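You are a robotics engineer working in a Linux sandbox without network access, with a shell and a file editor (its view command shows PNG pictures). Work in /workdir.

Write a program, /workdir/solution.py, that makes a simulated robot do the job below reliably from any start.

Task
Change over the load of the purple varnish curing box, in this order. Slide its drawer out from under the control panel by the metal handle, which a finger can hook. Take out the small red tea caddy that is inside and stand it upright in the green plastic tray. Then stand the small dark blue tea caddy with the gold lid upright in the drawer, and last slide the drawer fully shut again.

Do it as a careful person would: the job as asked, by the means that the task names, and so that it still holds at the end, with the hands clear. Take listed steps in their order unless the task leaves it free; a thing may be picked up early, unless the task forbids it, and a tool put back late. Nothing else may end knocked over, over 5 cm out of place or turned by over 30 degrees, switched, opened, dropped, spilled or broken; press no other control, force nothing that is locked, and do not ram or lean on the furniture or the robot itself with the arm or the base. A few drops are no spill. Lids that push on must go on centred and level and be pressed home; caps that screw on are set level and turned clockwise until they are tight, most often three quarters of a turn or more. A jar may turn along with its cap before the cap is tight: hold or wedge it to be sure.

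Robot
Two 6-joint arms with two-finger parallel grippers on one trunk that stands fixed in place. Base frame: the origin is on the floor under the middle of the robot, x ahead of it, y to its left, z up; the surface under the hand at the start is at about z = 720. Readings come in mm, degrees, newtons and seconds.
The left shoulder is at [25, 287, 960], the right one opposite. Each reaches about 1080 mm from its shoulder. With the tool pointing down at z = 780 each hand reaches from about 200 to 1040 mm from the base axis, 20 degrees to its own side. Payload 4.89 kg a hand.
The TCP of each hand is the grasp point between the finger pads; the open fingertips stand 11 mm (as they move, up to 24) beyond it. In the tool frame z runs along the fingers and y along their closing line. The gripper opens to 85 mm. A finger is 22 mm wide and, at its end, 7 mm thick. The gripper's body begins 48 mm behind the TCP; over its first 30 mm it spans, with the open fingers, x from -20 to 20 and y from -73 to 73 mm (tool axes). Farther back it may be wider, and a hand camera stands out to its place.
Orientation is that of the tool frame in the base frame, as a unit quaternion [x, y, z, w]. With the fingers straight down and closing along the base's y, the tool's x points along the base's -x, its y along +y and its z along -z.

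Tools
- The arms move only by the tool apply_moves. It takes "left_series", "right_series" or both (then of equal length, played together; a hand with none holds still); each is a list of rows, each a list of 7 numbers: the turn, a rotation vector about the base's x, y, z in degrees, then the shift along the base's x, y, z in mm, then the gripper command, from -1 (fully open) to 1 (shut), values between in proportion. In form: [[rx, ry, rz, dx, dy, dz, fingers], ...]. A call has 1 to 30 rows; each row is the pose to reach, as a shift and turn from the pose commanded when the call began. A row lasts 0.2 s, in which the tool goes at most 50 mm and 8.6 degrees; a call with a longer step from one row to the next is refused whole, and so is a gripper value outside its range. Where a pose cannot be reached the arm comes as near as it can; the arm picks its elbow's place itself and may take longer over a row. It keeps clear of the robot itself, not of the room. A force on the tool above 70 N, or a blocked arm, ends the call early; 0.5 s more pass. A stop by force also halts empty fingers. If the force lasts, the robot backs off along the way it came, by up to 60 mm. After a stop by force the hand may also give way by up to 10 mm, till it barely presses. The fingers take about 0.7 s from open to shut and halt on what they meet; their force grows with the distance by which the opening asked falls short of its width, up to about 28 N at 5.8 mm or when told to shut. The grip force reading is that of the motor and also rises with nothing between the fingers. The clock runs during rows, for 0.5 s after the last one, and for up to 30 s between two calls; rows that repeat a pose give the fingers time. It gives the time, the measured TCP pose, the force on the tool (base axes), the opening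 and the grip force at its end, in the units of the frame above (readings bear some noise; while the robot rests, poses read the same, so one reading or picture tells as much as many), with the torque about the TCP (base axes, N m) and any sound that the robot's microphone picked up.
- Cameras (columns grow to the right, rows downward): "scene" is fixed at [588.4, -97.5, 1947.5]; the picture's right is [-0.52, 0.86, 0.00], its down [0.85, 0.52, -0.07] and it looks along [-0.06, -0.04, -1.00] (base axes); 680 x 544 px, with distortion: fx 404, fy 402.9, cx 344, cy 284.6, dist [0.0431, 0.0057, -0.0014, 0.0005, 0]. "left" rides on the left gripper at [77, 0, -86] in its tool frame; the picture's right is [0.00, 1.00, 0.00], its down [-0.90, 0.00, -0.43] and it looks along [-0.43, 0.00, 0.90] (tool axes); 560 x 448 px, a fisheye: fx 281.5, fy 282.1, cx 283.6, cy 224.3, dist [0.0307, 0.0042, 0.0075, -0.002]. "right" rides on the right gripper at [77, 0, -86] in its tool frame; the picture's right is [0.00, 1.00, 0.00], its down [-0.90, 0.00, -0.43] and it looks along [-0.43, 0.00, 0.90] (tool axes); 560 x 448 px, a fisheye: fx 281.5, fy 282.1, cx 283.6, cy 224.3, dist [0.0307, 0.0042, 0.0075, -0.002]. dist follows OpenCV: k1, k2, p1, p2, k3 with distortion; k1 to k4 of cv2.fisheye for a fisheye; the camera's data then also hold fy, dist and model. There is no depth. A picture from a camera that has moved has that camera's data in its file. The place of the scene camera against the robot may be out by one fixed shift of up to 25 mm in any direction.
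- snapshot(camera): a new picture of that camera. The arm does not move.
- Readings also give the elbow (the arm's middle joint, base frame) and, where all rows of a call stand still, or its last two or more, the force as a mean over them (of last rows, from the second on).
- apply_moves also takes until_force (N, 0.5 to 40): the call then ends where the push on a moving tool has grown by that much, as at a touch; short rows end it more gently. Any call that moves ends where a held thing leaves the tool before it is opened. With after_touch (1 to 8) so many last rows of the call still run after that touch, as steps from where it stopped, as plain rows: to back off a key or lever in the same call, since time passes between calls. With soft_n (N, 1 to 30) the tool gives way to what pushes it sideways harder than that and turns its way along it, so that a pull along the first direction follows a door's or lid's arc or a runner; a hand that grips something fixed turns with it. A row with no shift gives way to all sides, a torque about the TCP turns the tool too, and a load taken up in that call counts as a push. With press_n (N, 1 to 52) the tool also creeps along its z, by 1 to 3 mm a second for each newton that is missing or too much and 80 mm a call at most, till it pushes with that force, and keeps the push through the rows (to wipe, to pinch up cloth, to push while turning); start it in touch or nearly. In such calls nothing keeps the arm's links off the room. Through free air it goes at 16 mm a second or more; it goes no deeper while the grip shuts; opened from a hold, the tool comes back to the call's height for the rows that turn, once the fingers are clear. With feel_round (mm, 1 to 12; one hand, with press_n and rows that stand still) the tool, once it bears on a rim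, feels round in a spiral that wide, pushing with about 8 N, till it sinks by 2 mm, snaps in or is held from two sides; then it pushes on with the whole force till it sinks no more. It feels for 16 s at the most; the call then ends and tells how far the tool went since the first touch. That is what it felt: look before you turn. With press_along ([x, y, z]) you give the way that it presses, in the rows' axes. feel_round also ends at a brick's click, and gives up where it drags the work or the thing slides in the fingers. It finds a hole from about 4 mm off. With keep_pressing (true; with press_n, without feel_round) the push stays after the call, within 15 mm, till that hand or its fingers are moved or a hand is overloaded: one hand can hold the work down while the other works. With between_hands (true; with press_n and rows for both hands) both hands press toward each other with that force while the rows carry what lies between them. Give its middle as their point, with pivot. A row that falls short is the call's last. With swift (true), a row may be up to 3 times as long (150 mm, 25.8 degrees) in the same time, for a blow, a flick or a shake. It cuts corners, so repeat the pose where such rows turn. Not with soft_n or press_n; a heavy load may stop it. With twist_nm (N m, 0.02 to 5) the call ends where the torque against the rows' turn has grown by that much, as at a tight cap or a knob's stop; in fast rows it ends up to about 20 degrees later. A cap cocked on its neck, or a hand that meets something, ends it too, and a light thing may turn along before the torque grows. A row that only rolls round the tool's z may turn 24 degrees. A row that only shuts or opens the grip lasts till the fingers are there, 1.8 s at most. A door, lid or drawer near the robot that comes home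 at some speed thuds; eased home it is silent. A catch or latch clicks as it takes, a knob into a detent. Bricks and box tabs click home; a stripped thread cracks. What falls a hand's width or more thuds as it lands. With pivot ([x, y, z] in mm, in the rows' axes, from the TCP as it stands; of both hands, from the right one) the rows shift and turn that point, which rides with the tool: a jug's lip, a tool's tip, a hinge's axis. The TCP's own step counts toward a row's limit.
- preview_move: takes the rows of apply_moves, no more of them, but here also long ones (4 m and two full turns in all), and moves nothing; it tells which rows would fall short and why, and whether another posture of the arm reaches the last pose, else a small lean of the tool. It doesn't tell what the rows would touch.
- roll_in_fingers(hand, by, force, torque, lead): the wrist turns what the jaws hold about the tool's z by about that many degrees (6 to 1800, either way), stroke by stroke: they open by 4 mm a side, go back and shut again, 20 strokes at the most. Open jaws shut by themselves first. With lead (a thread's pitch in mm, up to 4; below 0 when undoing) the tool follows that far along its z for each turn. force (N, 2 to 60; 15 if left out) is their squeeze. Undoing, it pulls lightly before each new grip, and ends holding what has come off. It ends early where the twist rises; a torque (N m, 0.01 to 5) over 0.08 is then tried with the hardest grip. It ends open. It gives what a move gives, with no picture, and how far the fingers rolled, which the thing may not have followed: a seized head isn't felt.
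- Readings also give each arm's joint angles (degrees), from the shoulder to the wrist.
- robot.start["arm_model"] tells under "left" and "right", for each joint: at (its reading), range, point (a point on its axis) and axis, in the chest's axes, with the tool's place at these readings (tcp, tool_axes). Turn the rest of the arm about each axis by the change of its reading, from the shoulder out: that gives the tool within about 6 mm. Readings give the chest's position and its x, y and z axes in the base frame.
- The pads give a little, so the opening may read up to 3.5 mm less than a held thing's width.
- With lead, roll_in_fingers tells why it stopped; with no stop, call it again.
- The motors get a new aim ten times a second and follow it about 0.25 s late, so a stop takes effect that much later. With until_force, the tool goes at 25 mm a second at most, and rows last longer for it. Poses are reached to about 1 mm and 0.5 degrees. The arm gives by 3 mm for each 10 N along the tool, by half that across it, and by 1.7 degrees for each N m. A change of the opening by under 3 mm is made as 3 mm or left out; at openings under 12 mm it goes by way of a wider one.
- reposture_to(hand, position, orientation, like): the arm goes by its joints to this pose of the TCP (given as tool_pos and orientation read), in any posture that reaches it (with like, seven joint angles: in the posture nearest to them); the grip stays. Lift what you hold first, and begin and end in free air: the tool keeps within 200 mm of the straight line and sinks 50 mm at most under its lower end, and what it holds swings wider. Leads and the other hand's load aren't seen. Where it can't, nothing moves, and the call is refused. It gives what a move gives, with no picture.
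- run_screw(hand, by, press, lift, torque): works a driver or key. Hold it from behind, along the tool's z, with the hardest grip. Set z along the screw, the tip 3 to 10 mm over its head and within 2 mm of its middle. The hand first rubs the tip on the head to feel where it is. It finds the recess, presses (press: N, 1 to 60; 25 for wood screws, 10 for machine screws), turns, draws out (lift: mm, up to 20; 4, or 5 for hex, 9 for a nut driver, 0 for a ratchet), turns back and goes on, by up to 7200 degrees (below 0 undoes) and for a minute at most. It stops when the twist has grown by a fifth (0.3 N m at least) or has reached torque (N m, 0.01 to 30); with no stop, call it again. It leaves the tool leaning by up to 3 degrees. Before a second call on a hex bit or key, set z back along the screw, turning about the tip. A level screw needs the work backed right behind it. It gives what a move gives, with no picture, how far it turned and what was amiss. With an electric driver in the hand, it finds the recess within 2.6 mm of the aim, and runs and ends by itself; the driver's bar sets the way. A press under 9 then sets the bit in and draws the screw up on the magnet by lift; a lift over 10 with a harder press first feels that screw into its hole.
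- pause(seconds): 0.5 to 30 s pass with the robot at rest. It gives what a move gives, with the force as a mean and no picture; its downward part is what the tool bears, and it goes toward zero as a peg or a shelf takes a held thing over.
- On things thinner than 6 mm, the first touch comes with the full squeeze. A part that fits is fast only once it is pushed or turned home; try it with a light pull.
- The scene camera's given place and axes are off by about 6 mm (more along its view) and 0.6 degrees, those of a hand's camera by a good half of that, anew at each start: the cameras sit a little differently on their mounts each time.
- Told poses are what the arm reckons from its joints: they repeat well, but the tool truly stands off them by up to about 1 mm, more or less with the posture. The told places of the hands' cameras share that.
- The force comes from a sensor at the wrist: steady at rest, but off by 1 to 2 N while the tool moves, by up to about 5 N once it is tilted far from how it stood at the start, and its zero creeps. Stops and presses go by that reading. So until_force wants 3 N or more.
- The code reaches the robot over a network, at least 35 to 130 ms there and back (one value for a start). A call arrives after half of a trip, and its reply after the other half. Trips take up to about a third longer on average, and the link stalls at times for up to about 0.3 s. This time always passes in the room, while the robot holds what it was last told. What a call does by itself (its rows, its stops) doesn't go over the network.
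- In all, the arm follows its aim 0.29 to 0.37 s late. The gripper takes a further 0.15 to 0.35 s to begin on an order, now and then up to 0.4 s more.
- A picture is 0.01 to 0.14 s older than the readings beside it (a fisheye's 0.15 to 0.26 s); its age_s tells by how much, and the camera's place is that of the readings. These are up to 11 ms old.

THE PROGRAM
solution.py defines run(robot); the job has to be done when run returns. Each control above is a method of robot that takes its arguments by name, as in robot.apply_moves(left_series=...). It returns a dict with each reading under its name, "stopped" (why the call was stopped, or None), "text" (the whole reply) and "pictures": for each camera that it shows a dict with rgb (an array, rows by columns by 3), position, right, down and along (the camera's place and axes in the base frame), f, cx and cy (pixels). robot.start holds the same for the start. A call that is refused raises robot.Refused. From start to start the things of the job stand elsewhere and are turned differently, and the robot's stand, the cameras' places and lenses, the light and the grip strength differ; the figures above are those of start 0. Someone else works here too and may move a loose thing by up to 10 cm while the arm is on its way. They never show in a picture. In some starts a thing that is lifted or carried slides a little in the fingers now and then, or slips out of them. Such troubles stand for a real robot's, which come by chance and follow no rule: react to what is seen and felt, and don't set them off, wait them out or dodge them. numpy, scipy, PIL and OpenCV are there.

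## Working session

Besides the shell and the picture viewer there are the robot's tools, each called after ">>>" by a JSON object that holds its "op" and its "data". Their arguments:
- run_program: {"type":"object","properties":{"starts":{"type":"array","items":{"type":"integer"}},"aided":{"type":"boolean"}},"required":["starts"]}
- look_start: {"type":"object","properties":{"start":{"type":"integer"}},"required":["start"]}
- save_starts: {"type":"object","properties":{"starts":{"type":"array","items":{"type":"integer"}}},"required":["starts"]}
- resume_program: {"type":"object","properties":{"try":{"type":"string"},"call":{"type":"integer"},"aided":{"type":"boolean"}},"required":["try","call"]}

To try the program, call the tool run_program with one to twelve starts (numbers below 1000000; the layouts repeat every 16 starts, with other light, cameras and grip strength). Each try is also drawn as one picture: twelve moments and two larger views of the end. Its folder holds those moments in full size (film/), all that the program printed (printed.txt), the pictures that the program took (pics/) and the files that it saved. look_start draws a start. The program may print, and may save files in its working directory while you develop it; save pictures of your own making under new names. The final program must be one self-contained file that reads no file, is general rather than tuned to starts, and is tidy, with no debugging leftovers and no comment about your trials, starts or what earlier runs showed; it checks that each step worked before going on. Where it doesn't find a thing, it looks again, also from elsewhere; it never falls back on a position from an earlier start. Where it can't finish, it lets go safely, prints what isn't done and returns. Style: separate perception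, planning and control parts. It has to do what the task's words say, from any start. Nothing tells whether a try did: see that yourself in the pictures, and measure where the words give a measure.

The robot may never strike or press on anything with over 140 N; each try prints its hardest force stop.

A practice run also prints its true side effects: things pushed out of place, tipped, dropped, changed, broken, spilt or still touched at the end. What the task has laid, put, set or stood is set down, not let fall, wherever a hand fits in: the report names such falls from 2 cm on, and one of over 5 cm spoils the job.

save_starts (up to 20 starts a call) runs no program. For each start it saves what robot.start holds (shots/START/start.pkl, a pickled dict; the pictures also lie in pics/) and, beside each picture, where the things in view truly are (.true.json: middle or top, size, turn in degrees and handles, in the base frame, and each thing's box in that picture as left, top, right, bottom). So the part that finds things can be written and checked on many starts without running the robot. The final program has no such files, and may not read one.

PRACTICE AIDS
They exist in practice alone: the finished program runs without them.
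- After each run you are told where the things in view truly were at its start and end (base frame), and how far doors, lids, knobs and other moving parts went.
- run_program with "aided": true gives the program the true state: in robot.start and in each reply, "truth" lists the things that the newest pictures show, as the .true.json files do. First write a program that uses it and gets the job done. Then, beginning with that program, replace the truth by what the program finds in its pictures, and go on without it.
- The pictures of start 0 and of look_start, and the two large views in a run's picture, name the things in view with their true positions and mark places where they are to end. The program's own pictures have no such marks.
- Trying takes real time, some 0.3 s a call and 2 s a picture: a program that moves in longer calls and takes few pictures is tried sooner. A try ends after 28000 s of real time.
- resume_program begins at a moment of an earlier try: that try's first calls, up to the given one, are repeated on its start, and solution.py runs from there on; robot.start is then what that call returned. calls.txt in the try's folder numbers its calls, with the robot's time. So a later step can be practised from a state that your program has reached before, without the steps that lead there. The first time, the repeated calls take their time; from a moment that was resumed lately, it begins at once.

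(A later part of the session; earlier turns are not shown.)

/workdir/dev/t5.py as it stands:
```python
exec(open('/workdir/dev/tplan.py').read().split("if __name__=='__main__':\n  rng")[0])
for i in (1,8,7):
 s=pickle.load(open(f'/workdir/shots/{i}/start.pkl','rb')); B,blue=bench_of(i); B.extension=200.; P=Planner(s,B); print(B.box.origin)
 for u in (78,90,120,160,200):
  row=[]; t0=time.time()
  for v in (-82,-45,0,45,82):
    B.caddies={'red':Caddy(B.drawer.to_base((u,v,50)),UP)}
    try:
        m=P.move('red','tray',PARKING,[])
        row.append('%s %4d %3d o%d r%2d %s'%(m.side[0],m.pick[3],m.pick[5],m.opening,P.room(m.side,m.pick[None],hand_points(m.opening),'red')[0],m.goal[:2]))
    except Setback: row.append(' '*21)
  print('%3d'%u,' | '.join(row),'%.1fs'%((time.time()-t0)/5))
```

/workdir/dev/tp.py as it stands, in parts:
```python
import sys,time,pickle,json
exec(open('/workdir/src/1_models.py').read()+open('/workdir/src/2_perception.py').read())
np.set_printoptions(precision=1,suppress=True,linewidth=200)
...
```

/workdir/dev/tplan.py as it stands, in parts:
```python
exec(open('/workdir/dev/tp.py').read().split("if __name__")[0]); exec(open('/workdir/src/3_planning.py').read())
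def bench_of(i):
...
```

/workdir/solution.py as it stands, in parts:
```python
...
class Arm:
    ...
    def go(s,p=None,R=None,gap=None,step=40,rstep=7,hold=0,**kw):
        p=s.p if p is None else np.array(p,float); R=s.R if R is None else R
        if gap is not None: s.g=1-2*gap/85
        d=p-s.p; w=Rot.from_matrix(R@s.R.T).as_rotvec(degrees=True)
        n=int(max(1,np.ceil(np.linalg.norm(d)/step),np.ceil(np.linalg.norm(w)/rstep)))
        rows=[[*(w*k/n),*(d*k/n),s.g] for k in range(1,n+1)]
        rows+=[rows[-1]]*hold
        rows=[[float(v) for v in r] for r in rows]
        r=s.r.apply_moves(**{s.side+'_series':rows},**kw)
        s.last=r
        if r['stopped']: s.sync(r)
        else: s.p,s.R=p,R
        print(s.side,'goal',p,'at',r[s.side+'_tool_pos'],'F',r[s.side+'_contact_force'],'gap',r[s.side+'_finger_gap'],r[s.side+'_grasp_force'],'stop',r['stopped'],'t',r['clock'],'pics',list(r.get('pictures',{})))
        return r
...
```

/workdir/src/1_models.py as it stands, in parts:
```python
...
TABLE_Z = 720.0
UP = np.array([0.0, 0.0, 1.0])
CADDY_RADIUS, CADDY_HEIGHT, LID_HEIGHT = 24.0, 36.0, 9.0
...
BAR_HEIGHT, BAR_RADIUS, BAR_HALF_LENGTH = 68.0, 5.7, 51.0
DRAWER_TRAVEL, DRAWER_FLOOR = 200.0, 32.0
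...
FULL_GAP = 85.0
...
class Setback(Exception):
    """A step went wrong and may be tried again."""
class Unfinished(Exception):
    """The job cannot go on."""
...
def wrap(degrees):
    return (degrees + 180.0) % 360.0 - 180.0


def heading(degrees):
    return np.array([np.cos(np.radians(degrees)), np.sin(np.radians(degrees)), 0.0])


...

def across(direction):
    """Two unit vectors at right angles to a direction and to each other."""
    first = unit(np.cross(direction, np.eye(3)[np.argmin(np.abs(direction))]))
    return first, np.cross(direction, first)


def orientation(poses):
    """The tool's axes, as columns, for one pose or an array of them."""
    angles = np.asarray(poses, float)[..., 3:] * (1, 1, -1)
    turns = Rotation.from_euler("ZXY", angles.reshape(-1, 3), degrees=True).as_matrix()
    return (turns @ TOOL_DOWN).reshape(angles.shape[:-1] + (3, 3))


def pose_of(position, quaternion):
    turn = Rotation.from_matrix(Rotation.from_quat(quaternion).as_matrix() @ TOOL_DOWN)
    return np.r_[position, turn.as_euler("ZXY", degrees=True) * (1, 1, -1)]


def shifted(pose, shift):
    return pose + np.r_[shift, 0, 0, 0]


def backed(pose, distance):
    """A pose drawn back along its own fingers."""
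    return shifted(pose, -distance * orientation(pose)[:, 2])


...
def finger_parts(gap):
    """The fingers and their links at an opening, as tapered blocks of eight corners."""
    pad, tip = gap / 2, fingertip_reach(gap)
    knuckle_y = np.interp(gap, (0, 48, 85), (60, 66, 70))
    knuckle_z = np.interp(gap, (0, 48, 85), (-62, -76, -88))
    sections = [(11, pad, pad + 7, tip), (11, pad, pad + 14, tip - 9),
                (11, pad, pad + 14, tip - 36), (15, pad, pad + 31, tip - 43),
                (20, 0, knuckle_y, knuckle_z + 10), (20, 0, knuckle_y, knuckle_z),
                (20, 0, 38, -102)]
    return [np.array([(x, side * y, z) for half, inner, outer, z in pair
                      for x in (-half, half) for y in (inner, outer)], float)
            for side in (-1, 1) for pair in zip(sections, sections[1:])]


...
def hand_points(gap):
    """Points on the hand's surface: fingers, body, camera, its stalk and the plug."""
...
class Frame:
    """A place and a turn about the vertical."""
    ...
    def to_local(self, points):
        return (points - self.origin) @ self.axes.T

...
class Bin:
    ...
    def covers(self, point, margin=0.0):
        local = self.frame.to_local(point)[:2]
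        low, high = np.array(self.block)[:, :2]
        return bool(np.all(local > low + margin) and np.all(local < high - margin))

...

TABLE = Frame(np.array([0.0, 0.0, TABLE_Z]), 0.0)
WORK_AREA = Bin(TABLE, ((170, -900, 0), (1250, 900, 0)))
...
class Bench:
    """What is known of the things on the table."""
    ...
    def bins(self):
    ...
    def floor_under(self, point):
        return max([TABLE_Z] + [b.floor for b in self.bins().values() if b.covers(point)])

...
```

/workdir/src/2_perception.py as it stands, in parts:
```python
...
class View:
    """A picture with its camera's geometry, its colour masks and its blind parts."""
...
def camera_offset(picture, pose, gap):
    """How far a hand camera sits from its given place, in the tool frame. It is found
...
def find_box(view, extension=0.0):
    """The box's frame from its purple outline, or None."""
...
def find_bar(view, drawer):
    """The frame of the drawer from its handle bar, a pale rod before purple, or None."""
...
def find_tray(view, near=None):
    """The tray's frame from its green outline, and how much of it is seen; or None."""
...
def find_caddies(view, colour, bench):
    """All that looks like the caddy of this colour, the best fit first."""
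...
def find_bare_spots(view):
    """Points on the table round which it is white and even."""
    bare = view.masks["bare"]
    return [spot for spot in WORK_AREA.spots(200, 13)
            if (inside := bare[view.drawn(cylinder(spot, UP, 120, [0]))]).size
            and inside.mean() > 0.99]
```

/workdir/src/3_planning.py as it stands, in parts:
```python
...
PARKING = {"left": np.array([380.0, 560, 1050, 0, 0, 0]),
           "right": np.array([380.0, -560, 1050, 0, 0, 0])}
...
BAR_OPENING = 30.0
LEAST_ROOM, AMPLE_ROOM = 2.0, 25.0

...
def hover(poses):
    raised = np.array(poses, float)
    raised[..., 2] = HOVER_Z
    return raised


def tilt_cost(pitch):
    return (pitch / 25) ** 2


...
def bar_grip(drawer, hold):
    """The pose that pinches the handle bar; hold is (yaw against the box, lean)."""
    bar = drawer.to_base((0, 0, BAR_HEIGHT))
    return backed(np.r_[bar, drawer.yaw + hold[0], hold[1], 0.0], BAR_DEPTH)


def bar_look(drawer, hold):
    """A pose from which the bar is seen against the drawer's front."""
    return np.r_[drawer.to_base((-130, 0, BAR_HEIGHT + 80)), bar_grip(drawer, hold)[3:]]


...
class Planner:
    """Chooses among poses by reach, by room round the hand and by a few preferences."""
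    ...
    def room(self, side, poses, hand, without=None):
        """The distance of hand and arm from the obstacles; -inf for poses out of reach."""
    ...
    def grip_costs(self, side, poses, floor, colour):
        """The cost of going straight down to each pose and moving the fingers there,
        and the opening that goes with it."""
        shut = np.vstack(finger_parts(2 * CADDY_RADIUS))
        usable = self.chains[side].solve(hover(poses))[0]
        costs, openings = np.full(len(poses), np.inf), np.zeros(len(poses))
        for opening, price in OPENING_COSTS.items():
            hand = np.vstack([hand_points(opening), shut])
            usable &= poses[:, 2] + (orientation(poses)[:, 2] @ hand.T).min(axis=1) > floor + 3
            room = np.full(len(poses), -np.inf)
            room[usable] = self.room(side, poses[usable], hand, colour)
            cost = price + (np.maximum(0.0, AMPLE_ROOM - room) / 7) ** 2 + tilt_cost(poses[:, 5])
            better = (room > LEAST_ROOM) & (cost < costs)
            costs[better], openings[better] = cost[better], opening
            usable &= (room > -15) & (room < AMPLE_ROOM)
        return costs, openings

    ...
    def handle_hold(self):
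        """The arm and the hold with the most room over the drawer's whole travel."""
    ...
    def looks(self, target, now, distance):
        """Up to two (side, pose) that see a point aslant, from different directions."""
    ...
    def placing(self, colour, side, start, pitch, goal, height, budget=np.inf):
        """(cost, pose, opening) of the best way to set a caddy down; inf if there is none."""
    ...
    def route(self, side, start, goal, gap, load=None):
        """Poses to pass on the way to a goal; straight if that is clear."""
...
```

```bash
cd /workdir && python3 - <<'EOF'
p='src/3_planning.py'; s=open(p).read()
s=s.replace("LEAST_ROOM, AMPLE_ROOM = 2.0, 25.0","LEAST_ROOM = -3.0       # the hand's model is a little generous, and a descent stops on touch\nAMPLE_ROOM = 25.0")
s=s.replace("cost = price + (np.maximum(0.0, AMPLE_ROOM - room) / 7) ** 2 + tilt_cost(poses[:, 5])","cost = (price + tilt_cost(poses[:, 5]) + (np.maximum(0.0, AMPLE_ROOM - room) / 7) ** 2\n                    + np.maximum(0.0, 6 - room))")
open(p,'w').write(s)
p='src/1_models.py'; s=open(p).read()
s=s.replace("(11, pad, pad + 14, tip - 36), (15, pad, pad + 31, tip - 43),\n                (20, 0, knuckle_y, knuckle_z + 10),","(11, pad, pad + 14, tip - 36), (15, pad, pad + 31, tip - 45),\n                (20, 0, knuckle_y, knuckle_z + 5),")
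open(p,'w').write(s)
EOF
cat > src/4_control.py <<'EOF'

# ======================================================================================
# Control
# ======================================================================================

SHUT = 0.0
FREE_STEP, LOADED_STEP, TURN_STEP = 45.0, 30.0, 8.0     # at most, in one row
GIVE = 0.17     # about how far the arm gives for each newton


class Arm:
    """One arm with its gripper and its camera."""

    def __init__(self, robot, side):
        self.robot, self.side = robot, side
        self.pose = np.zeros(6)
        self._read(robot.start)
        self.asked_gap = min(self.gap, FULL_GAP)
        self.camera_offset = camera_offset(robot.start["pictures"][side], self.pose, self.gap)

    def _read(self, reply):
        pose = pose_of(reply[f"{self.side}_tool_pos"], reply[f"{self.side}_orientation"])
        pose[3] = self.pose[3] + wrap(pose[3] - self.pose[3])
        self.pose = pose
        self.gap = reply[f"{self.side}_finger_gap"]
        self.force = np.array(reply[f"{self.side}_contact_force"])

    def _play(self, turns, shifts, **options):
        """Runs rows and tells why they were stopped, if they were."""
        fingers = np.full(len(shifts), 1 - 2 * self.asked_gap / FULL_GAP)
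        rows = np.c_[turns, shifts, fingers].tolist()
        reply = self.robot.apply_moves(**{f"{self.side}_series": rows}, **options)
        self._read(reply)
        return reply["stopped"]

    def holds(self, width):
        return self.asked_gap == SHUT and abs(self.gap - width) < 5

    def look(self):
        picture = self.robot.snapshot(camera=self.side)["pictures"][self.side]
        return View(picture, self.pose, self.gap, self.camera_offset)

    def set_gap(self, gap):
        self.asked_gap = gap
        self._play(np.zeros((3, 3)), np.zeros((3, 3)))

    def move(self, goal):
        """Goes straight to a pose through free air, easing in and out."""
        start, way = self.pose, goal - self.pose
        step = LOADED_STEP if self.asked_gap == SHUT else FREE_STEP
        rows = np.pi / 2 * max(np.linalg.norm(way[:3]) / step, np.abs(way[3:]).sum() / TURN_STEP)
        calls = int(rows // 24) + 1
        eased = (1 - np.cos(np.linspace(0, np.pi, int(rows / calls) + 4)[1:])) / 2
        for call in range(calls):
            poses = start + np.outer((call + eased) / calls, way)
            turns = Rotation.from_matrix(orientation(poses) @ orientation(self.pose).T)
            stopped = self._play(turns.as_rotvec(degrees=True), poses[:, :3] - self.pose[:3])
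            if stopped:
                raise Setback(f"the {self.side} arm was {stopped}")
        if np.abs(goal - self.pose).max() > 8:
            raise Setback(f"the {self.side} arm did not reach its aim")

    def shift(self, shift, step, **options):
        """Shifts the tool at an even pace; tells why it was stopped, if it was."""
        count = int(np.linalg.norm(shift) // step) + 1
        for rows in np.array_split(np.arange(count), -(-count // 30)):
            shifts = np.outer(np.arange(1, len(rows) + 1) / count, shift)
            stopped = self._play(np.zeros_like(shifts), shifts, **options)
            if stopped:
                return stopped
        return None

    def feel_to(self, point, step=5.0, force=6.0):
        """Goes toward a point till it touches something; tells whether it stopped early."""
        return self.shift(point - self.pose[:3], step, until_force=force) is not None

    def slide(self, direction, length, rest_force, press):
        """Slides what the fingers hold along its runners to their end, which is about
        length away, and presses it there. Sideways it gives way to the runners. Yields
        the distance gone after each stretch."""
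        start, gone, friction = self.pose[:3], 0.0, 0.0
        for _ in range(30):
            load = self.force - rest_force
            resistance, left = -load @ direction, length - gone
            if resistance > 50 or (left < 3 and resistance > friction + press):
                self.shift(0.8 * GIVE * load, 2.0)
                return
            if left > 4:
                friction = resistance
            stretch = np.clip(left - 5, 2.5, 35 if gone else 15)
            sideways = GIVE * (load + resistance * direction)
            self.shift(stretch * direction + sideways, 6.0 if stretch > 10 else 2.0)
            if not self.holds(2 * BAR_RADIUS):
                raise Setback("the handle slipped from the fingers")
            gone = (self.pose[:3] - start) @ direction
            yield gone

EOF
cat > src/5_job.py <<'EOF'

# ======================================================================================
# The job
# ======================================================================================

ATTEMPTS = 8
SEARCH_POINTS = [np.array([x, y, TABLE_Z]) for y in (-400, 0, -700, 400) for x in (800, 450)]


class Job:
    """The steps of the job. Each one looks, acts and checks the outcome."""

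    def __init__(self, robot):
        self.robot = robot
        self.bench = Bench()
        self.planner = Planner(robot.start, self.bench)
        self.arms = {side: Arm(robot, side) for side in PARKING}
        self.handle_arm = self.handle_hold = None

    # ---- getting about

    def poses(self):
        return {side: arm.pose for side, arm in self.arms.items()}

    def follow_route(self, arm, goal, load=None):
        for pose in self.planner.route(arm.side, arm.pose, goal, arm.gap, load):
            arm.move(pose)

    def park(self, but=None):
        for arm in self.arms.values():
            if arm is not but and np.abs(arm.pose - PARKING[arm.side]).max() > 10:
                self.follow_route(arm, PARKING[arm.side])

    def travel(self, arm, goal, load=None):
        """Takes an arm to a pose, with the other one out of the way."""
        self.park(but=arm)
        if load is None:
            arm.asked_gap = FULL_GAP
        self.follow_route(arm, goal, load)

    # ---- finding things

    def scene(self):
        self.park()
        return View(self.robot.snapshot(camera="scene")["pictures"]["scene"])

    def views_of(self, point, distance=300.0):
        """A hand camera's view of a point, and then one from another side."""
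        for side, pose in self.planner.looks(point, self.poses(), distance):
            try:
                self.travel(self.arms[side], pose)
            except Setback as setback:
                print(f"Leaving out one view: {setback}.")
                continue
            yield self.arms[side].look()

    def views(self, likely=None):
        """Ever more views: of the likely place, of the scene, and all over the table."""
        if likely is not None:
            yield from self.views_of(likely)
        yield self.scene()
        for point in SEARCH_POINTS:
            yield from self.views_of(point, 440.0)

    def survey(self):
        bench = self.bench
        for view in self.views():
            bench.bare_spots += find_bare_spots(view)
            bench.box = bench.box or find_box(view)
            tray, seen = find_tray(view) or (None, 0.0)
            if bench.tray is None and seen > 0.75:
                bench.tray = tray
            if bench.box and bench.tray:
                break
        else:
            raise Unfinished(f"the {'tray' if bench.box else 'box'} was not found")
        side, self.handle_hold = self.planner.handle_hold()
        self.handle_arm = self.arms[side]
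        bench.box = self.sight_bar()

    def sight_bar(self):
        """Where the drawer is, seen by its bar from close before it."""
        arm, drawer = self.handle_arm, self.bench.drawer
        for aside in ((0, 0, 0), (0, 0, 0), (-50, 0, 0), (-30, 50, 25), (-30, -50, 25)):
            self.travel(arm, shifted(bar_look(drawer, self.handle_hold), aside))
            found = find_bar(arm.look(), drawer)
            if found is not None:
                if np.linalg.norm(found.origin - drawer.origin) < 15:
                    return found
                drawer = found
        raise Unfinished("the drawer's handle was not found")

    def sightings(self, view, colour, near=None):
        """What may be this caddy in a view; the other one is left out."""
        others = [caddy.centre for name, caddy in self.bench.caddies.items() if name != colour]
        found = [caddy for caddy in find_caddies(view, colour, self.bench)
                 if caddy.colour_seen or all(apart(caddy.centre, other) > 35 for other in others)]
        if near is not None:
            found.sort(key=lambda caddy: apart(caddy.centre, near) / 1000 - caddy.fit)
        return found

    def sight_caddy(self, view, colour, near):
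        """The caddy as a close view shows it about a point, or None."""
        return next((caddy for caddy in self.sightings(view, colour, near)
                     if caddy.fit > GOOD_FIT and apart(caddy.centre, near) < 170), None)

    def find_caddy(self, colour, likely=None):
        """Searches till a close view has shown the caddy's shape and its colour."""
        self.bench.caddies.pop(colour, None)
        ruled_out = []
        for view in self.views(likely):
            for guess in self.sightings(view, colour, likely)[:2]:
                if any(apart(guess.centre, point) < 40 for point in ruled_out):
                    continue
                close = [view] if np.linalg.norm(view.position - guess.centre) < 380 else []
                for closer in itertools.chain(close, self.views_of(guess.centre)):
                    caddy = self.sight_caddy(closer, colour, guess.centre)
                    if caddy is not None and caddy.colour_seen:
                        self.bench.caddies[colour] = caddy
                        return
                ruled_out.append(guess.centre)
        raise Unfinished(f"the {colour} caddy was not found")

    # ---- the drawer

    def note_extension(self):
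        self.bench.extension = -self.bench.box.to_local(self.sight_bar().origin)[0]

    def slide_drawer(self, extension, press):
        """Pinches the handle and slides the drawer to one end of its travel."""
        arm, bench = self.handle_arm, self.bench
        grip, before = bar_grip(bench.drawer, self.handle_hold), bench.extension
        arm.asked_gap = BAR_OPENING
        arm.move(backed(grip, 60))
        rest_force = arm.force
        try:
            arm.feel_to(grip[:3], force=8.0)
            if np.linalg.norm(arm.pose[:3] - grip[:3]) > 10:
                raise Setback("a finger met something before the handle")
            arm.set_gap(SHUT)
            if not arm.holds(2 * BAR_RADIUS):
                raise Setback("the fingers missed the handle")
            sense = 1.0 if extension > 0 else -1.0
            for gone in arm.slide(-sense * heading(bench.box.yaw), sense * (extension - before),
                                  rest_force, press):
                bench.extension = before + sense * gone
        finally:
            arm.set_gap(BAR_OPENING)
            arm.move(backed(arm.pose, 60))
            arm.move(bar_look(bench.drawer, self.handle_hold))

    def work_drawer(self, extension, tolerance, press):
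        """Slides the drawer till a look at its handle shows it where it is wanted."""
        for _ in range(ATTEMPTS // 2):
            try:
                self.slide_drawer(extension, press)
            except Setback as setback:
                print(f"Setback: {setback}.")
            self.note_extension()
            if abs(self.bench.extension - extension) < tolerance:
                return
            press += 10
        raise Unfinished(f"the drawer stands {self.bench.extension:.0f} mm out")

    def open_drawer(self):
        self.work_drawer(DRAWER_TRAVEL, 15.0, press=5.0)

    def shut_drawer(self):
        self.note_extension()
        self.work_drawer(0.0, 2.0, press=15.0)

    # ---- the caddies

    def line_up(self, colour, goal, shunned):
        """Plans the next carry and hovers over the caddy till it is seen to stay put."""
        move = self.planner.move(colour, goal, self.poses(), shunned)
        for _ in range(ATTEMPTS):
            arm, last = self.arms[move.side], self.bench.caddies[colour]
            self.travel(arm, hover(move.pick))
            caddy = self.sight_caddy(arm.look(), colour, last.centre)
            if caddy is None:
                raise Setback(f"the {colour} caddy does not show where it was")
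            self.bench.caddies[colour] = caddy
            move = self.planner.move(colour, goal, self.poses(), shunned)
            if move.side == arm.side and np.abs(hover(move.pick) - arm.pose).max() < 16:
                return move
        raise Setback(f"the {colour} caddy keeps moving")

    def pick_up(self, arm, move, colour):
        arm.asked_gap = move.opening
        arm.move(hover(move.pick))
        try:
            arm.feel_to(move.pick[:3])
            if arm.pose[2] > move.pick[2] + 15:
                raise Setback(f"the hand met something over the {colour} caddy")
            arm.set_gap(SHUT)
            if not arm.holds(2 * CADDY_RADIUS):
                raise Setback(f"the fingers missed the {colour} caddy")
        except Setback:
            arm.set_gap(move.opening)
            raise
        finally:
            arm.move(hover(arm.pose))
        if not arm.holds(2 * CADDY_RADIUS):
            raise Setback(f"the {colour} caddy slipped from the fingers")

    def carry(self, arm, move, colour):
        """Takes the caddy over its place, following the tray if that has been moved."""
        for _ in range(ATTEMPTS):
            self.travel(arm, hover(move.place), colour)
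            if move.goal != "tray":
                return move
            tray, _ = find_tray(arm.look(), self.bench.tray) or (None, 0.0)
            if tray is None or not moved(self.bench.tray, tray):
                return move
            self.bench.tray = tray
            _, place, release = self.planner.placing(colour, arm.side, arm.pose, move.place[5],
                                                     move.goal, move.height)
            if place is None:
                break
            move = replace(move, place=place, release=release)
        raise Setback("there is no clear place in the tray")

    def set_down(self, arm, place, release, colour):
        """Lowers the caddy till the floor bears it, lets go and rises."""
        try:
            arm.feel_to(place[:3] + 20 * UP, force=5.0)
            touched = arm.feel_to(place[:3] - 8 * UP, step=2.0, force=5.0)
            if not arm.holds(2 * CADDY_RADIUS):
                raise Setback(f"the {colour} caddy slipped from the fingers")
            if not touched or arm.pose[2] > place[2] + 35:
                raise Setback(f"the {colour} caddy did not meet the floor where it should")
            arm.set_gap(release)
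        finally:
            arm.move(hover(arm.pose))

    def stand_caddy(self, colour, goal, likely=None):
        """Stands a caddy upright in a bin, finding it anew after each setback."""
        shunned = []
        self.find_caddy(colour, likely)
        for _ in range(ATTEMPTS):
            move, caddy = None, None
            try:
                move = self.line_up(colour, goal, shunned)
                arm = self.arms[move.side]
                self.pick_up(arm, move, colour)
                move = self.carry(arm, move, colour)
                self.set_down(arm, move.place, move.release, colour)
                caddy = self.sight_caddy(arm.look(), colour, move.place)
            except Setback as setback:
                print(f"Setback: {setback}.")
                if move is not None:
                    shunned.append(move.pick[3])
                    self.put_back(self.arms[move.side], move, colour)
                self.find_caddy(colour, self.last_place(colour, move))
                continue
            if caddy is None:
                self.find_caddy(colour, move.place[:3])
            else:
                self.bench.caddies[colour] = caddy
            caddy = self.bench.caddies[colour]
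            if caddy.upright and self.bench.bins()[goal].covers(caddy.centre, CADDY_RADIUS - 8):
                return
        raise Unfinished(f"the {colour} caddy could not be stood in the {goal}")

    def last_place(self, colour, move):
        if move is None:
            return self.bench.caddies[colour].centre
        under_hand = self.arms[move.side].pose[:3]
        return np.r_[under_hand[:2], self.bench.floor_under(under_hand) + CADDY_RADIUS]

    def put_back(self, arm, move, colour):
        """If the caddy is still in the hand, returns it to where it was taken from."""
        if arm.holds(2 * CADDY_RADIUS):
            self.travel(arm, hover(move.pick), colour)
            self.set_down(arm, move.pick, move.opening, colour)

    def unload(self):
        self.stand_caddy("red", "tray", self.bench.bins()["drawer"].middle)

    def load(self):
        self.stand_caddy("blue", "drawer")


def run(robot):
    job = Job(robot)
    steps = [("finding the box and the tray", job.survey),
             ("opening the drawer", job.open_drawer),
             ("standing the red caddy in the tray", job.unload),
             ("standing the blue caddy in the drawer", job.load),
             ("shutting the drawer", job.shut_drawer)]
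    try:
        while steps:
            steps[0][1]()
            print(f"Done: {steps.pop(0)[0]}.")
    except (Setback, Unfinished, robot.Refused) as trouble:
        print(f"Stopped: {trouble}. Not done: {'; '.join(name for name, _ in steps)}.")
    try:
        job.park()
    except (Setback, robot.Refused) as trouble:
        print(f"The arms stay where they are: {trouble}.")
EOF
python3 - <<'EOF'
p='/workdir/src/1_models.py'; s=open(p).read()
s=s.replace('''def across(direction):''','''def apart(first, second):
    """The distance between two places, seen from above."""
    return float(np.hypot(first[0] - second[0], first[1] - second[1]))


def across(direction):''')
s=s.replace('''TABLE = Frame(''','''def moved(before, after):
    """Whether a tray, which looks the same after half a turn, stands clearly elsewhere."""
    return apart(before.origin, after.origin) > 25 or abs(wrap(2 * (before.yaw - after.yaw))) > 20


TABLE = Frame(''')
open(p,'w').write(s)
EOF
cat > dev/wrap.py <<'EOF'

# ---------------- dev wrapper
import pickle, time, traceback
np.set_printoptions(precision=1, suppress=True, linewidth=220)
_run = run
class Spy:
    def __init__(s, robot):
        s.r = robot; s.start = robot.start; s.Refused = robot.Refused; s.n = 0; s.last = dict(robot.start); s.t0 = time.time()
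    def apply_moves(s, **k):
        r = s.r.apply_moves(**k); s.n += 1; s.last.update(r)
        side = 'left' if 'left_series' in k else 'right'; rows = k[side + '_series']
        print('  #%d t%.1f %s n%d %s uf%s ->' % (s.n, r['clock'], side[0], len(rows), np.array(rows[-1]), k.get('until_force', '')),
              pose_of(r[side + '_tool_pos'], r[side + '_orientation']), 'F', r[side + '_contact_force'], 'gap', r[side + '_finger_gap'],
              (r['stopped'] or '')[:150], [l for l in r['text'].split('\n') if 'sound' in l or 'short' in l or 'heard' in l])
        return r
    def snapshot(s, camera):
        r = s.r.snapshot(camera=camera); s.n += 1
        d = {k: v for k, v in s.last.items() if k != 'pictures'}; d.update(r)
        pickle.dump(d, open('v%03d_%s.pkl' % (s.n, camera), 'wb'))
        print('  #%d snap %s' % (s.n, camera), [(t['centre'], t['tilt']) for t in r.get('truth', []) if t['name'] == 'small tea caddy'],
              [(t['top'], t['yaw']) for t in r.get('truth', []) if t['name'] == 'pass tray'], [(t['handles'], t['now']) for t in r.get('truth', []) if 'now' in t])
        return r
def _log(name, show):
    f = globals()[name]
    def g(*a, **k):
        out = f(*a, **k); print('   ', name, show(out)); return out
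    globals()[name] = g
_log('find_box', lambda b: b); _log('find_bar', lambda b: b); _log('find_tray', lambda b: b); _log('camera_offset', lambda b: b)
_log('find_caddies', lambda cs: [(c.centre, c.axis, round(float(c.fit), 2), int(c.colour_seen)) for c in cs])
_move = Planner.move
def _mv(self, *a):
    m = _move(self, *a); print('    PLAN', m, 'room', self.room(m.side, m.pick[None], hand_points(m.opening), a[0])); return m
Planner.move = _mv
def run(robot):
    spy = Spy(robot)
    try: _run(spy)
    except Exception: traceback.print_exc(); print(traceback.format_exc())
    print('real time %.0f s' % (time.time() - spy.t0))
EOF
cat > dev/mk.sh <<'EOF'
#!/bin/bash
cd /workdir
if [ "$1" = final ]; then cat src/*.py > solution.py; else cat src/*.py dev/wrap.py > solution.py; fi
python3 -c "import ast;ast.parse(open('solution.py').read())" && wc -l solution.py
EOF
chmod +x dev/mk.sh; dev/mk.sh; python3 dev/t5.py | head -6
```

```text
1378 solution.py
[989.  50. 720.]
 78 r  180   0 o57 r 1 tr | l -180  -4 o80 r 5 tr | l -180   0 o80 r 9 tr | l    0  -4 o80 r12 tr | l    0  -9 o57 r 1 tr 0.7s
 90 r    0   4 o57 r 1 tr | l    0   4 o80 r16 tr | l    0   0 o80 r20 tr | l    0   0 o80 r20 tr | l    0  -4 o57 r 1 tr 0.7s
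120 r  -30  13 o57 r 6 tr | l -165 -13 o80 r15 tr | l    0   9 o80 r18 tr | l    0   4 o80 r23 tr | l   45   4 o66 r 6 tr 0.6s
160 l  120 -27 o80 r19 tr | l  135 -22 o80 r24 tr | l  135 -22 o80 r24 tr | l  -45  13 o80 r15 tr | l -135 -27 o80 r16 tr 0.4s
200 l  -30  31 o66 r 6 tr | l -180 -40 o80 r20 tr | l -180 -40 o80 r20 tr | l    0  22 o80 r14 tr | l   30  27 o66 r 6 tr 0.4s
```

>>> {"op": "run_program", "data": {"starts": [2], "aided": true}}

```text
start 2: the program ran to its end; ended at 55 s after 29 calls; force stops 0; side effects: none; picture: runs/005_start2/film.png
truly, at the start (base frame, mm): varnish curing box drawer middle [1060.0, 50.0, 775.0], slid to 0.0 (shut 0.0, open 200.0); small tea caddy middle [1021.0, -17.0, 770.0], turned -75.0 degrees; pass tray top [390.0, 17.0, 724.0], turned 96.0 degrees; small tea caddy middle [763.0, -404.0, 738.0], turned 114.0 degrees; empty bobbin middle [597.0, 220.0, 733.0], turned -24.0 degrees; empty bobbin middle [597.0, 135.0, 733.0], turned -172.0 degrees; foam pad middle [570.0, 330.0, 728.0]; empty bobbin middle [597.0, 50.0, 733.0], turned 97.0 degrees; passed tray middle [390.0, 17.0, 755.0], turned 96.0 degrees; ribbon winder crank middle [873.0, 385.0, 820.0], turned to 0.0 degrees (shut 0.0, open 360.0); reject tray middle [350.0, 430.0, 755.0], turned -92.0 degrees; varnish curing box power switch middle [978.0, 170.0, 895.0], turned to 0.0 degrees (shut 0.0, open 90.0)
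truly, at the end (base frame, mm): varnish curing box drawer middle [860.0, 50.0, 775.0], slid to 200.0 (shut 0.0, open 200.0); small tea caddy middle [821.0, -17.0, 770.0], turned -75.0 degrees; pass tray top [390.0, 17.0, 724.0], turned 96.0 degrees; small tea caddy middle [763.0, -404.0, 738.0], turned 114.0 degrees; varnish curing box drawer compartment top [914.0, 50.0, 752.0], turned -90.0 degrees; varnish curing box start button middle [984.0, 90.0, 902.0], slid to -0.0 (shut 0.0, open 5.0); varnish curing box power switch middle [978.0, 170.0, 895.0], turned to 0.0 degrees (shut 0.0, open 90.0); ribbon winder crank middle [873.0, 385.0, 820.0], turned to 0.0 degrees (shut 0.0, open 360.0); satin lining middle [1000.0, 290.0, 720.0], its own corners [[920.0, 230.0, 720.0], [1080.0, 230.0, 720.0], [1080.0, 350.0, 720.0], [920.0, 350.0, 720.0]], 100% lying open; empty bobbin middle [597.0, 135.0, 733.0], turned -172.0 degrees; empty bobbin middle [597.0, 50.0, 733.0], turned 97.0 degrees; empty bobbin middle [597.0, 220.0, 733.0], turned -24.0 degrees; ribbon winder bobbin cup middle [940.0, 500.0, 788.0], turned to 0.0 degrees (shut 0.0, open 360.0); ribbon winder zero button middle [804.0, 490.0, 758.0], slid to -0.0 (shut 0.0, open 5.0); foam pad middle [570.0, 330.0, 728.0]
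truly, parts that move: varnish curing box drawer slides from 0 (shut) to 200 (open) mm: 0 at the start, 0 to 200 on the way, 200 at the end; ribbon winder crank turns from 0 (shut) to 360 (open) degrees: 0 at the start, 0 to 0 on the way, 0 at the end; varnish curing box power switch turns from 0 (shut) to 90 (open) degrees: 0 at the start, 0 to 0 on the way, 0 at the end; gift box drawer slides from 0 (shut) to 90 (open) mm: 0 at the start, 0 to 0 on the way, 0 at the end; ribbon winder zero button slides from 0 (shut) to 5 (open) mm: -0 at the start, -0 to -0 on the way, -0 at the end; ribbon winder bobbin cup turns from 0 (shut) to 360 (open) degrees: 0 at the start, 0 to 0 on the way, 0 at the end; varnish curing box start button slides from 0 (shut) to 5 (open) mm: -0 at the start, -0 to -0 on the way, -0 at the end
         ~~~~^^^^^
  File "solution.py", line 1333, in run
    steps[0][1]()
    ~~~~~~~~~~~^^
  File "solution.py", line 1318, in unload
    self.stand_caddy("red", "tray", self.bench.bins()["drawer"].middle)
    ~~~~~~~~~~~~~~~~^^^^^^^^^^^^^^^^^^^^^^^^^^^^^^^^^^^^^^^^^^^^^^^^^^^
  File "solution.py", line 1279, in stand_caddy
    self.find_caddy(colour, likely)
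    ~~~~~~~~~~~~~~~^^^^^^^^^^^^^^^^
  File "solution.py", line 1150, in find_caddy
    for view in self.views(likely):
                ~~~~~~~~~~^^^^^^^^
  File "solution.py", line 1099, in views
    yield from self.views_of(likely)
  File "solution.py", line 1094, in views_of
    yield self.arms[side].look()
          ~~~~~~~~~~~~~~~~~~~~^^
  File "solution.py", line 982, in look
    picture = self.robot.snapshot(camera=self.side)["pictures"][self.side]
              ~~~~~~~~~~~~~~~~~~~^^^^^^^^^^^^^^^^^^
  File "solution.py", line 1361, in snapshot
    [(t['top'], t['yaw']) for t in r.get('truth', []) if t['name'] == 'pass tray'], [(t['handles'], t['now']) for t in r.get('truth', []) if 'now' in t])
                                                                                      ~^^^^^^^^^^^
KeyError: 'handles'
Traceback (most recent call last):
  File "solution.py", line 1376, in run
    try: _run(spy)
         ~~~~^^^^^
  File "solution.py", line 1333, in run
    steps[0][1]()
    ~~~~~~~~~~~^^
  File "solution.py", line 1318, in unload
    self.stand_caddy("red", "tray", self.bench.bins()["drawer"].middle)
    ~~~~~~~~~~~~~~~~^^^^^^^^^^^^^^^^^^^^^^^^^^^^^^^^^^^^^^^^^^^^^^^^^^^
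  File "solution.py", line 1279, in stand_caddy
    self.find_caddy(colour, likely)
    ~~~~~~~~~~~~~~~^^^^^^^^^^^^^^^^
  File "solution.py", line 1150, in find_caddy
    for view in self.views(likely):
                ~~~~~~~~~~^^^^^^^^
  File "solution.py", line 1099, in views
    yield from self.views_of(likely)
  File "solution.py", line 1094, in views_of
    yield self.arms[side].look()
          ~~~~~~~~~~~~~~~~~~~~^^
  File "solution.py", line 982, in look
    picture = self.robot.snapshot(camera=self.side)["pictures"][self.side]
              ~~~~~~~~~~~~~~~~~~~^^^^^^^^^^^^^^^^^^
  File "solution.py", line 1361, in snapshot
    [(t['top'], t['yaw']) for t in r.get('truth', []) if t['name'] == 'pass tray'], [(t['handles'], t['now']) for t in r.get('truth', []) if 'now' in t])
                                                                                      ~^^^^^^^^^^^
KeyError: 'handles'

real time 95 s
```

```bash
cd /workdir && sed -i "s/\[(t\['handles'\], t\['now'\]) for t in r.get('truth', \[\]) if 'now' in t\]/[(t.get('handles'), t['now']) for t in r.get('truth', []) if t['name'] == 'varnish curing box drawer']/" dev/wrap.py && dev/mk.sh && wc -l src/* && head -45 runs/005_start2/printed.txt | cut -c1-230
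```

```text
1378 solution.py
  299 src/1_models.py
  322 src/2_perception.py
  321 src/3_planning.py
   97 src/4_control.py
  301 src/5_job.py
 1340 total
    camera_offset [ 1.4  2.4 -4.9]
    camera_offset [-3.4 -1.5  5.6]
  #1 t4.7 l n16 [   0.     0.     0.  -182.6  346.8   11.6   -1. ] uf -> [ 380.2  560.1 1049.9   -0.    -0.1   -0. ] F [0.0, -0.1, 0.1] gap 85.2  []
  #2 t8.4 r n15 [   0.     0.     0.1 -224.2 -277.3   75.2   -1. ] uf -> [ 380.3 -559.9 1050.1   -0.1    0.    -0. ] F [0.1, 0.1, 0.0] gap 85.2  []
  #3 snap scene [([1021.0, -17.0, 770.0], 0), ([763.0, -404.0, 738.0], 0)] [([390.0, 17.0, 724.0], 96.0)] [([[939.0, 50.0, 788.0]], 0.0), ([[543.0, 550.0, 745.0]], 0.0)]
    find_box Frame(origin=array([944.6,  24.1, 720. ]), yaw=np.float64(-0.3308461242157892))
    find_tray (Frame(origin=array([392.3,  12. , 720. ]), yaw=np.float64(95.39803711040622)), np.float64(0.9987932794950338))
  #4 t13.3 l n16 [  21.4   -8.9  -44.6  217.2 -267.6  -91.    -1. ] uf -> [596.7 292.4 958.8 -45.   22.5   0.1] F [-1.0, 0.4, 0.3] gap 85.2  []
  #5 t17.2 l n16 [   8.9  -21.3  -44.6  217.9 -267.6  -90.8   -1. ] uf -> [814.6  24.6 867.9 -90.1  44.9  -0. ] F [0.4, 2.4, 0.2] gap 85.2  []
  #6 snap left [([1021.0, -17.0, 770.0], 0), ([763.0, -404.0, 738.0], 0)] [([390.0, 17.0, 724.0], 96.0)] [([[939.0, 50.0, 788.0]], 0.0), ([[978.0, 90.0, 902.0]], -0.0), ([[970.0, 170.0, 895.0]], 0.0), ([[855.0, 385.0, 845.0]], 0.0
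    find_bar Frame(origin=array([938. ,  54.4, 720. ]), yaw=np.float64(-0.3308461242157892))
  #7 t18.9 l n4 [-0.  -0.1 -0.3 -6.6 30.6  0.1 -1. ] uf -> [808.2  55.3 868.6 -90.6  44.8   0. ] F [0.6, 1.8, 0.0] gap 85.2  []
  #8 snap left [([1021.0, -17.0, 770.0], 0), ([763.0, -404.0, 738.0], 0)] [([390.0, 17.0, 724.0], 96.0)] [([[939.0, 50.0, 788.0]], 0.0), ([[978.0, 90.0, 902.0]], -0.0), ([[970.0, 170.0, 895.0]], 0.0), ([[855.0, 385.0, 845.0]], 0.0
    find_bar Frame(origin=array([937.2,  56.7, 720. ]), yaw=np.float64(-0.3308461242157892))
Done: finding the box and the tray.
  #9 t21.0 l n6 [  0.   -0.2   0.3  83.    1.7 -34.6   0.3] uf -> [891.2  57.4 833.9 -90.8  45.1  -0.4] F [0.3, 2.4, 0.4] gap 30.4  []
  #10 t24.2 l n12 [  0.    0.    0.   42.4  -0.7 -42.4   0.3] uf8.0 -> [933.6  56.7 791.1 -90.6  45.1  -0.3] F [0.1, 2.2, 0.5] gap 30.4  []
  #11 t26.1 l n3 [0. 0. 0. 0. 0. 0. 1.] uf -> [934.3  56.8 792.6 -89.7  45.4   0.5] F [3.4, 2.0, 1.7] gap 11.6  []
  #12 t27.4 l n3 [  0.    0.    0.  -15.    0.    0.2   1. ] uf -> [921.9  56.8 792.4 -89.7  45.5   0.4] F [11.1, 0.4, 1.2] gap 11.6  []
  #13 t29.3 l n6 [  0.    0.    0.  -35.   -0.1   0.1   1. ] uf -> [887.5  56.8 792.5 -89.6  45.6   0.5] F [11.4, 2.6, 0.9] gap 11.6  []
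  #14 t31.2 l n6 [  0.    0.    0.  -35.    0.2   0.1   1. ] uf -> [852.   57.  792.5 -89.6  45.6   0.7] F [11.2, 0.1, 1.4] gap 11.6  []
  #15 t33.2 l n6 [  0.    0.    0.  -35.   -0.2   0.2   1. ] uf -> [816.7  56.8 792.5 -89.6  45.6   0.7] F [10.7, 1.4, 1.4] gap 11.6  []
  #16 t35.1 l n6 [  0.    0.    0.  -35.    0.    0.2   1. ] uf -> [782.3  57.  792.6 -89.5  45.6   0.7] F [11.4, 1.1, -0.1] gap 11.6  []
  #17 t37.0 l n6 [  0.    0.    0.  -35.   -0.   -0.1   1. ] uf -> [747.3  57.1 792.3 -89.6  45.6   0.7] F [11.4, 1.0, 0.3] gap 11.6  []
  #18 t38.7 l n5 [ 0.   0.   0.  -8.  -0.2 -0.   1. ] uf -> [739.8  57.  792.6 -89.6  45.6   0.5] F [11.2, 3.4, 1.2] gap 11.6  []
  #19 t39.9 l n2 [ 0.   0.   0.  -2.5  0.2  0.1  1. ] uf -> [736.3  57.  792.7 -89.6  45.6   0.5] F [10.7, 0.5, 0.1] gap 11.6  []
  #20 t41.0 l n2 [ 0.   0.   0.  -2.5 -0.3 -0.1  1. ] uf -> [734.4  57.  792.7 -89.6  45.6   0.5] F [11.7, 2.9, 2.1] gap 11.6  []
  #21 t42.1 l n2 [ 0.   0.   0.  -2.5  0.1  0.3  1. ] uf -> [734.4  57.  792.7 -89.6  45.6   0.5] F [19.6, 2.0, 0.2] gap 11.6  []
  #22 t43.2 l n2 [ 0.   0.   0.   2.6 -0.1 -0.   1. ] uf -> [734.4  57.  792.7 -89.6  45.6   0.5] F [13.7, 1.6, 0.2] gap 11.6  []
  #23 t45.4 l n3 [0.  0.  0.  0.  0.  0.  0.3] uf -> [734.4  57.  792.7 -89.5  45.6   0.6] F [0.8, 2.0, 0.1] gap 30.0  []
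  #24 t47.1 l n5 [  0.    0.    0.  -42.9   0.2  42.    0.3] uf -> [687.7  56.4 833.9 -90.4  45.5  -0.1] F [0.6, 2.0, 0.0] gap 30.0  []
  #25 t49.0 l n6 [ -0.    0.5  -0.  -80.4   2.2  34.1   0.3] uf -> [607.2  58.9 868.5 -90.4  45.   -0. ] F [0.8, 2.2, -0.2] gap 30.0  []
  #26 t51.4 l n3 [-0.   0.   0.1  0.1 -0.3 -0.5 -1. ] uf -> [607.4  58.1 867.9 -90.4  45.   -0. ] F [0.4, 2.3, 0.0] gap 85.2  []
  #27 snap left [([821.0, -17.0, 770.0], 0), ([763.0, -404.0, 738.0], 0)] [([390.0, 17.0, 724.0], 96.0)] [([[739.0, 50.0, 788.0]], 200.0), ([[978.0, 90.0, 902.0]], -0.0), ([[970.0, 170.0, 895.0]], 0.0), ([[855.0, 385.0, 845.0]], 0
    find_bar Frame(origin=array([737.8,  54.9, 720. ]), yaw=np.float64(-0.3308461242157892))
Done: opening the drawer.
  #28 t55.3 l n15 [-18.8  44.6  -7.4 282.6  53.9  85.4  -1. ] uf -> [890.  112.5 952.6 -90.1  -0.3  19.5] F [0.3, 0.7, -0.3] gap 85.2  []
Traceback (most recent call last):
  File "solution.py", line 1376, in run
    try: _run(spy)
         ~~~~^^^^^
  File "solution.py", line 1333, in run
    steps[0][1]()
    ~~~~~~~~~~~^^
  File "solution.py", line 1318, in unload
```

>>> {"op": "run_program", "data": {"starts": [2], "aided": true}}

```text
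start 2: the program ran to its end; ended at 231 s after 97 calls; force stops 0; side effects: none; picture: runs/006_start2/film.png
truly, at the start (base frame, mm): varnish curing box drawer middle [1060.0, 50.0, 775.0], slid to 0.0 (shut 0.0, open 200.0); small tea caddy middle [1021.0, -17.0, 770.0], turned -75.0 degrees; pass tray top [390.0, 17.0, 724.0], turned 96.0 degrees; small tea caddy middle [763.0, -404.0, 738.0], turned 114.0 degrees; empty bobbin middle [597.0, 220.0, 733.0], turned -24.0 degrees; empty bobbin middle [597.0, 135.0, 733.0], turned -172.0 degrees; foam pad middle [570.0, 330.0, 728.0]; empty bobbin middle [597.0, 50.0, 733.0], turned 97.0 degrees; passed tray middle [390.0, 17.0, 755.0], turned 96.0 degrees; ribbon winder crank middle [873.0, 385.0, 820.0], turned to 0.0 degrees (shut 0.0, open 360.0); reject tray middle [350.0, 430.0, 755.0], turned -92.0 degrees; varnish curing box power switch middle [978.0, 170.0, 895.0], turned to 0.0 degrees (shut 0.0, open 90.0)
truly, at the end (base frame, mm): varnish curing box drawer middle [1060.0, 50.0, 775.0], slid to 0.0 (shut 0.0, open 200.0); small tea caddy middle [390.0, 12.0, 742.0], turned -75.0 degrees; pass tray top [390.0, 17.0, 724.0], turned 96.0 degrees; reject tray middle [350.0, 430.0, 755.0], turned -92.0 degrees; drawer gift box middle [620.0, 550.0, 745.0], turned -90.0 degrees; gift box drawer middle [618.0, 550.0, 736.0], slid to 0.0 (shut 0.0, open 90.0); gift box lid middle [510.0, 780.0, 736.0], turned -91.0 degrees; foam pad middle [570.0, 330.0, 728.0]
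truly, parts that move: varnish curing box drawer slides from 0 (shut) to 200 (open) mm: 0 at the start, 0 to 200 on the way, 0 at the end; ribbon winder crank turns from 0 (shut) to 360 (open) degrees: 0 at the start, 0 to 0 on the way, 0 at the end; varnish curing box power switch turns from 0 (shut) to 90 (open) degrees: 0 at the start, 0 to 0 on the way, 0 at the end; gift box drawer slides from 0 (shut) to 90 (open) mm: 0 at the start, 0 to 0 on the way, 0 at the end; ribbon winder zero button slides from 0 (shut) to 5 (open) mm: -0 at the start, -0 to -0 on the way, -0 at the end; ribbon winder bobbin cup turns from 0 (shut) to 360 (open) degrees: 0 at the start, 0 to 0 on the way, 0 at the end; varnish curing box start button slides from 0 (shut) to 5 (open) mm: -0 at the start, -0 to -0 on the way, -0 at the end
.  35.   0.2  0.2  1. ] uf -> [816.3  57.4 791.3 -89.5  44.6   0.3] F [-10.5, 4.3, 1.9] gap 11.6  []
  #81 t202.3 l n6 [ 0.   0.   0.  35.   0.1  0.2  1. ] uf -> [851.2  57.5 791.3 -89.8  44.7   0.1] F [-10.2, 3.6, -0.3] gap 11.6  []
  #82 t204.2 l n6 [ 0.   0.   0.  35.   0.  -0.2  1. ] uf -> [886.5  57.4 791.1 -89.8  44.7   0.1] F [-10.0, 3.0, 0.8] gap 11.6  []
  #83 t206.2 l n6 [ 0.   0.   0.  35.  -0.1  0.   1. ] uf -> [921.3  57.4 791.4 -89.6  44.7   0.2] F [-10.4, 3.8, 1.7] gap 11.6  []
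  #84 t207.7 l n4 [0.  0.  0.  7.8 0.2 0.2 1. ] uf -> [929.   57.2 791.4 -89.6  44.7   0.2] F [-10.3, 3.5, 0.2] gap 11.6  []
  #85 t208.8 l n2 [ 0.   0.   0.   2.5  0.2 -0.1  1. ] uf -> [931.7  57.2 791.4 -89.8  44.7   0.1] F [-10.2, 1.5, 0.7] gap 11.6  []
  #86 t209.9 l n2 [ 0.   0.   0.   2.5 -0.1  0.   1. ] uf -> [934.3  57.2 791.4 -89.8  44.7   0.1] F [-10.0, 2.0, 1.2] gap 11.6  []
  #87 t211.0 l n2 [ 0.   0.   0.   2.5 -0.1  0.1  1. ] uf -> [935.8  57.5 791.5 -89.6  44.6   0.2] F [-14.1, 4.4, 0.8] gap 11.6  []
  #88 t212.2 l n2 [0.  0.  0.  2.5 0.3 0.  1. ] uf -> [935.8  57.5 791.5 -89.6  44.6   0.2] F [-22.4, 5.6, 1.2] gap 11.6  []
  #89 t213.3 l n2 [0.  0.  0.  2.5 0.5 0.1 1. ] uf -> [935.8  57.5 791.5 -89.7  44.3   0.2] F [-31.7, 6.2, 1.3] gap 11.6  []
  #90 t214.6 l n3 [ 0.   0.   0.  -4.3  0.5  0.1  1. ] uf -> [935.8  57.5 791.5 -89.7  44.4   0.3] F [-16.8, 0.0, 0.4] gap 11.6  []
  #91 t216.8 l n3 [0.  0.  0.  0.  0.  0.  0.3] uf -> [935.7  57.5 791.5 -89.6  44.4   0.3] F [0.2, 2.1, 0.3] gap 30.0  []
  #92 t218.5 l n5 [  0.    0.    0.  -42.    0.1  42.9   0.3] uf -> [899.   59.2 834.9 -90.2  44.9   0.1] F [0.8, 2.1, -0.4] gap 30.0  []
  #93 t220.4 l n6 [  0.1  -0.1  -0.1 -90.1  -2.2  33.1   0.3] uf -> [808.9  57.  868.  -90.2  44.9   0.1] F [0.8, 2.3, 0.1] gap 30.0  []
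  #94 t222.5 l n3 [ 0.1 -0.1 -0.1 -0.  -0.   0.  -1. ] uf -> [809.   56.9 868.2 -90.2  44.9   0.1] F [0.8, 2.6, 0.0] gap 85.2  []
  #95 snap left [([390.0, 12.0, 742.0], 0), ([1038.0, 58.0, 770.0], 0)] [([390.0, 17.0, 724.0], 96.0)] [([[939.0, 50.0, 788.0]], 0.0)]
    find_bar Frame(origin=array([937.5,  55.8, 720. ]), yaw=np.float64(-0.3390102092629833))
Done: shutting the drawer.
  #96 t226.6 l n16 [  -8.7   21.3   44.5 -214.5  251.5   90.9   -1. ] uf -> [594.6 308.9 958.7 -45.2  23.   -0.1] F [-0.8, -0.1, 0.0] gap 85.2  []
  #97 t230.5 l n16 [ -21.8    9.    44.6 -214.6  251.1   91.3   -1. ] uf -> [ 380.2  559.2 1050.6   -0.2   -0.1    0.1] F [-0.2, 0.0, -0.1] gap 85.2  []
real time 386 s
```

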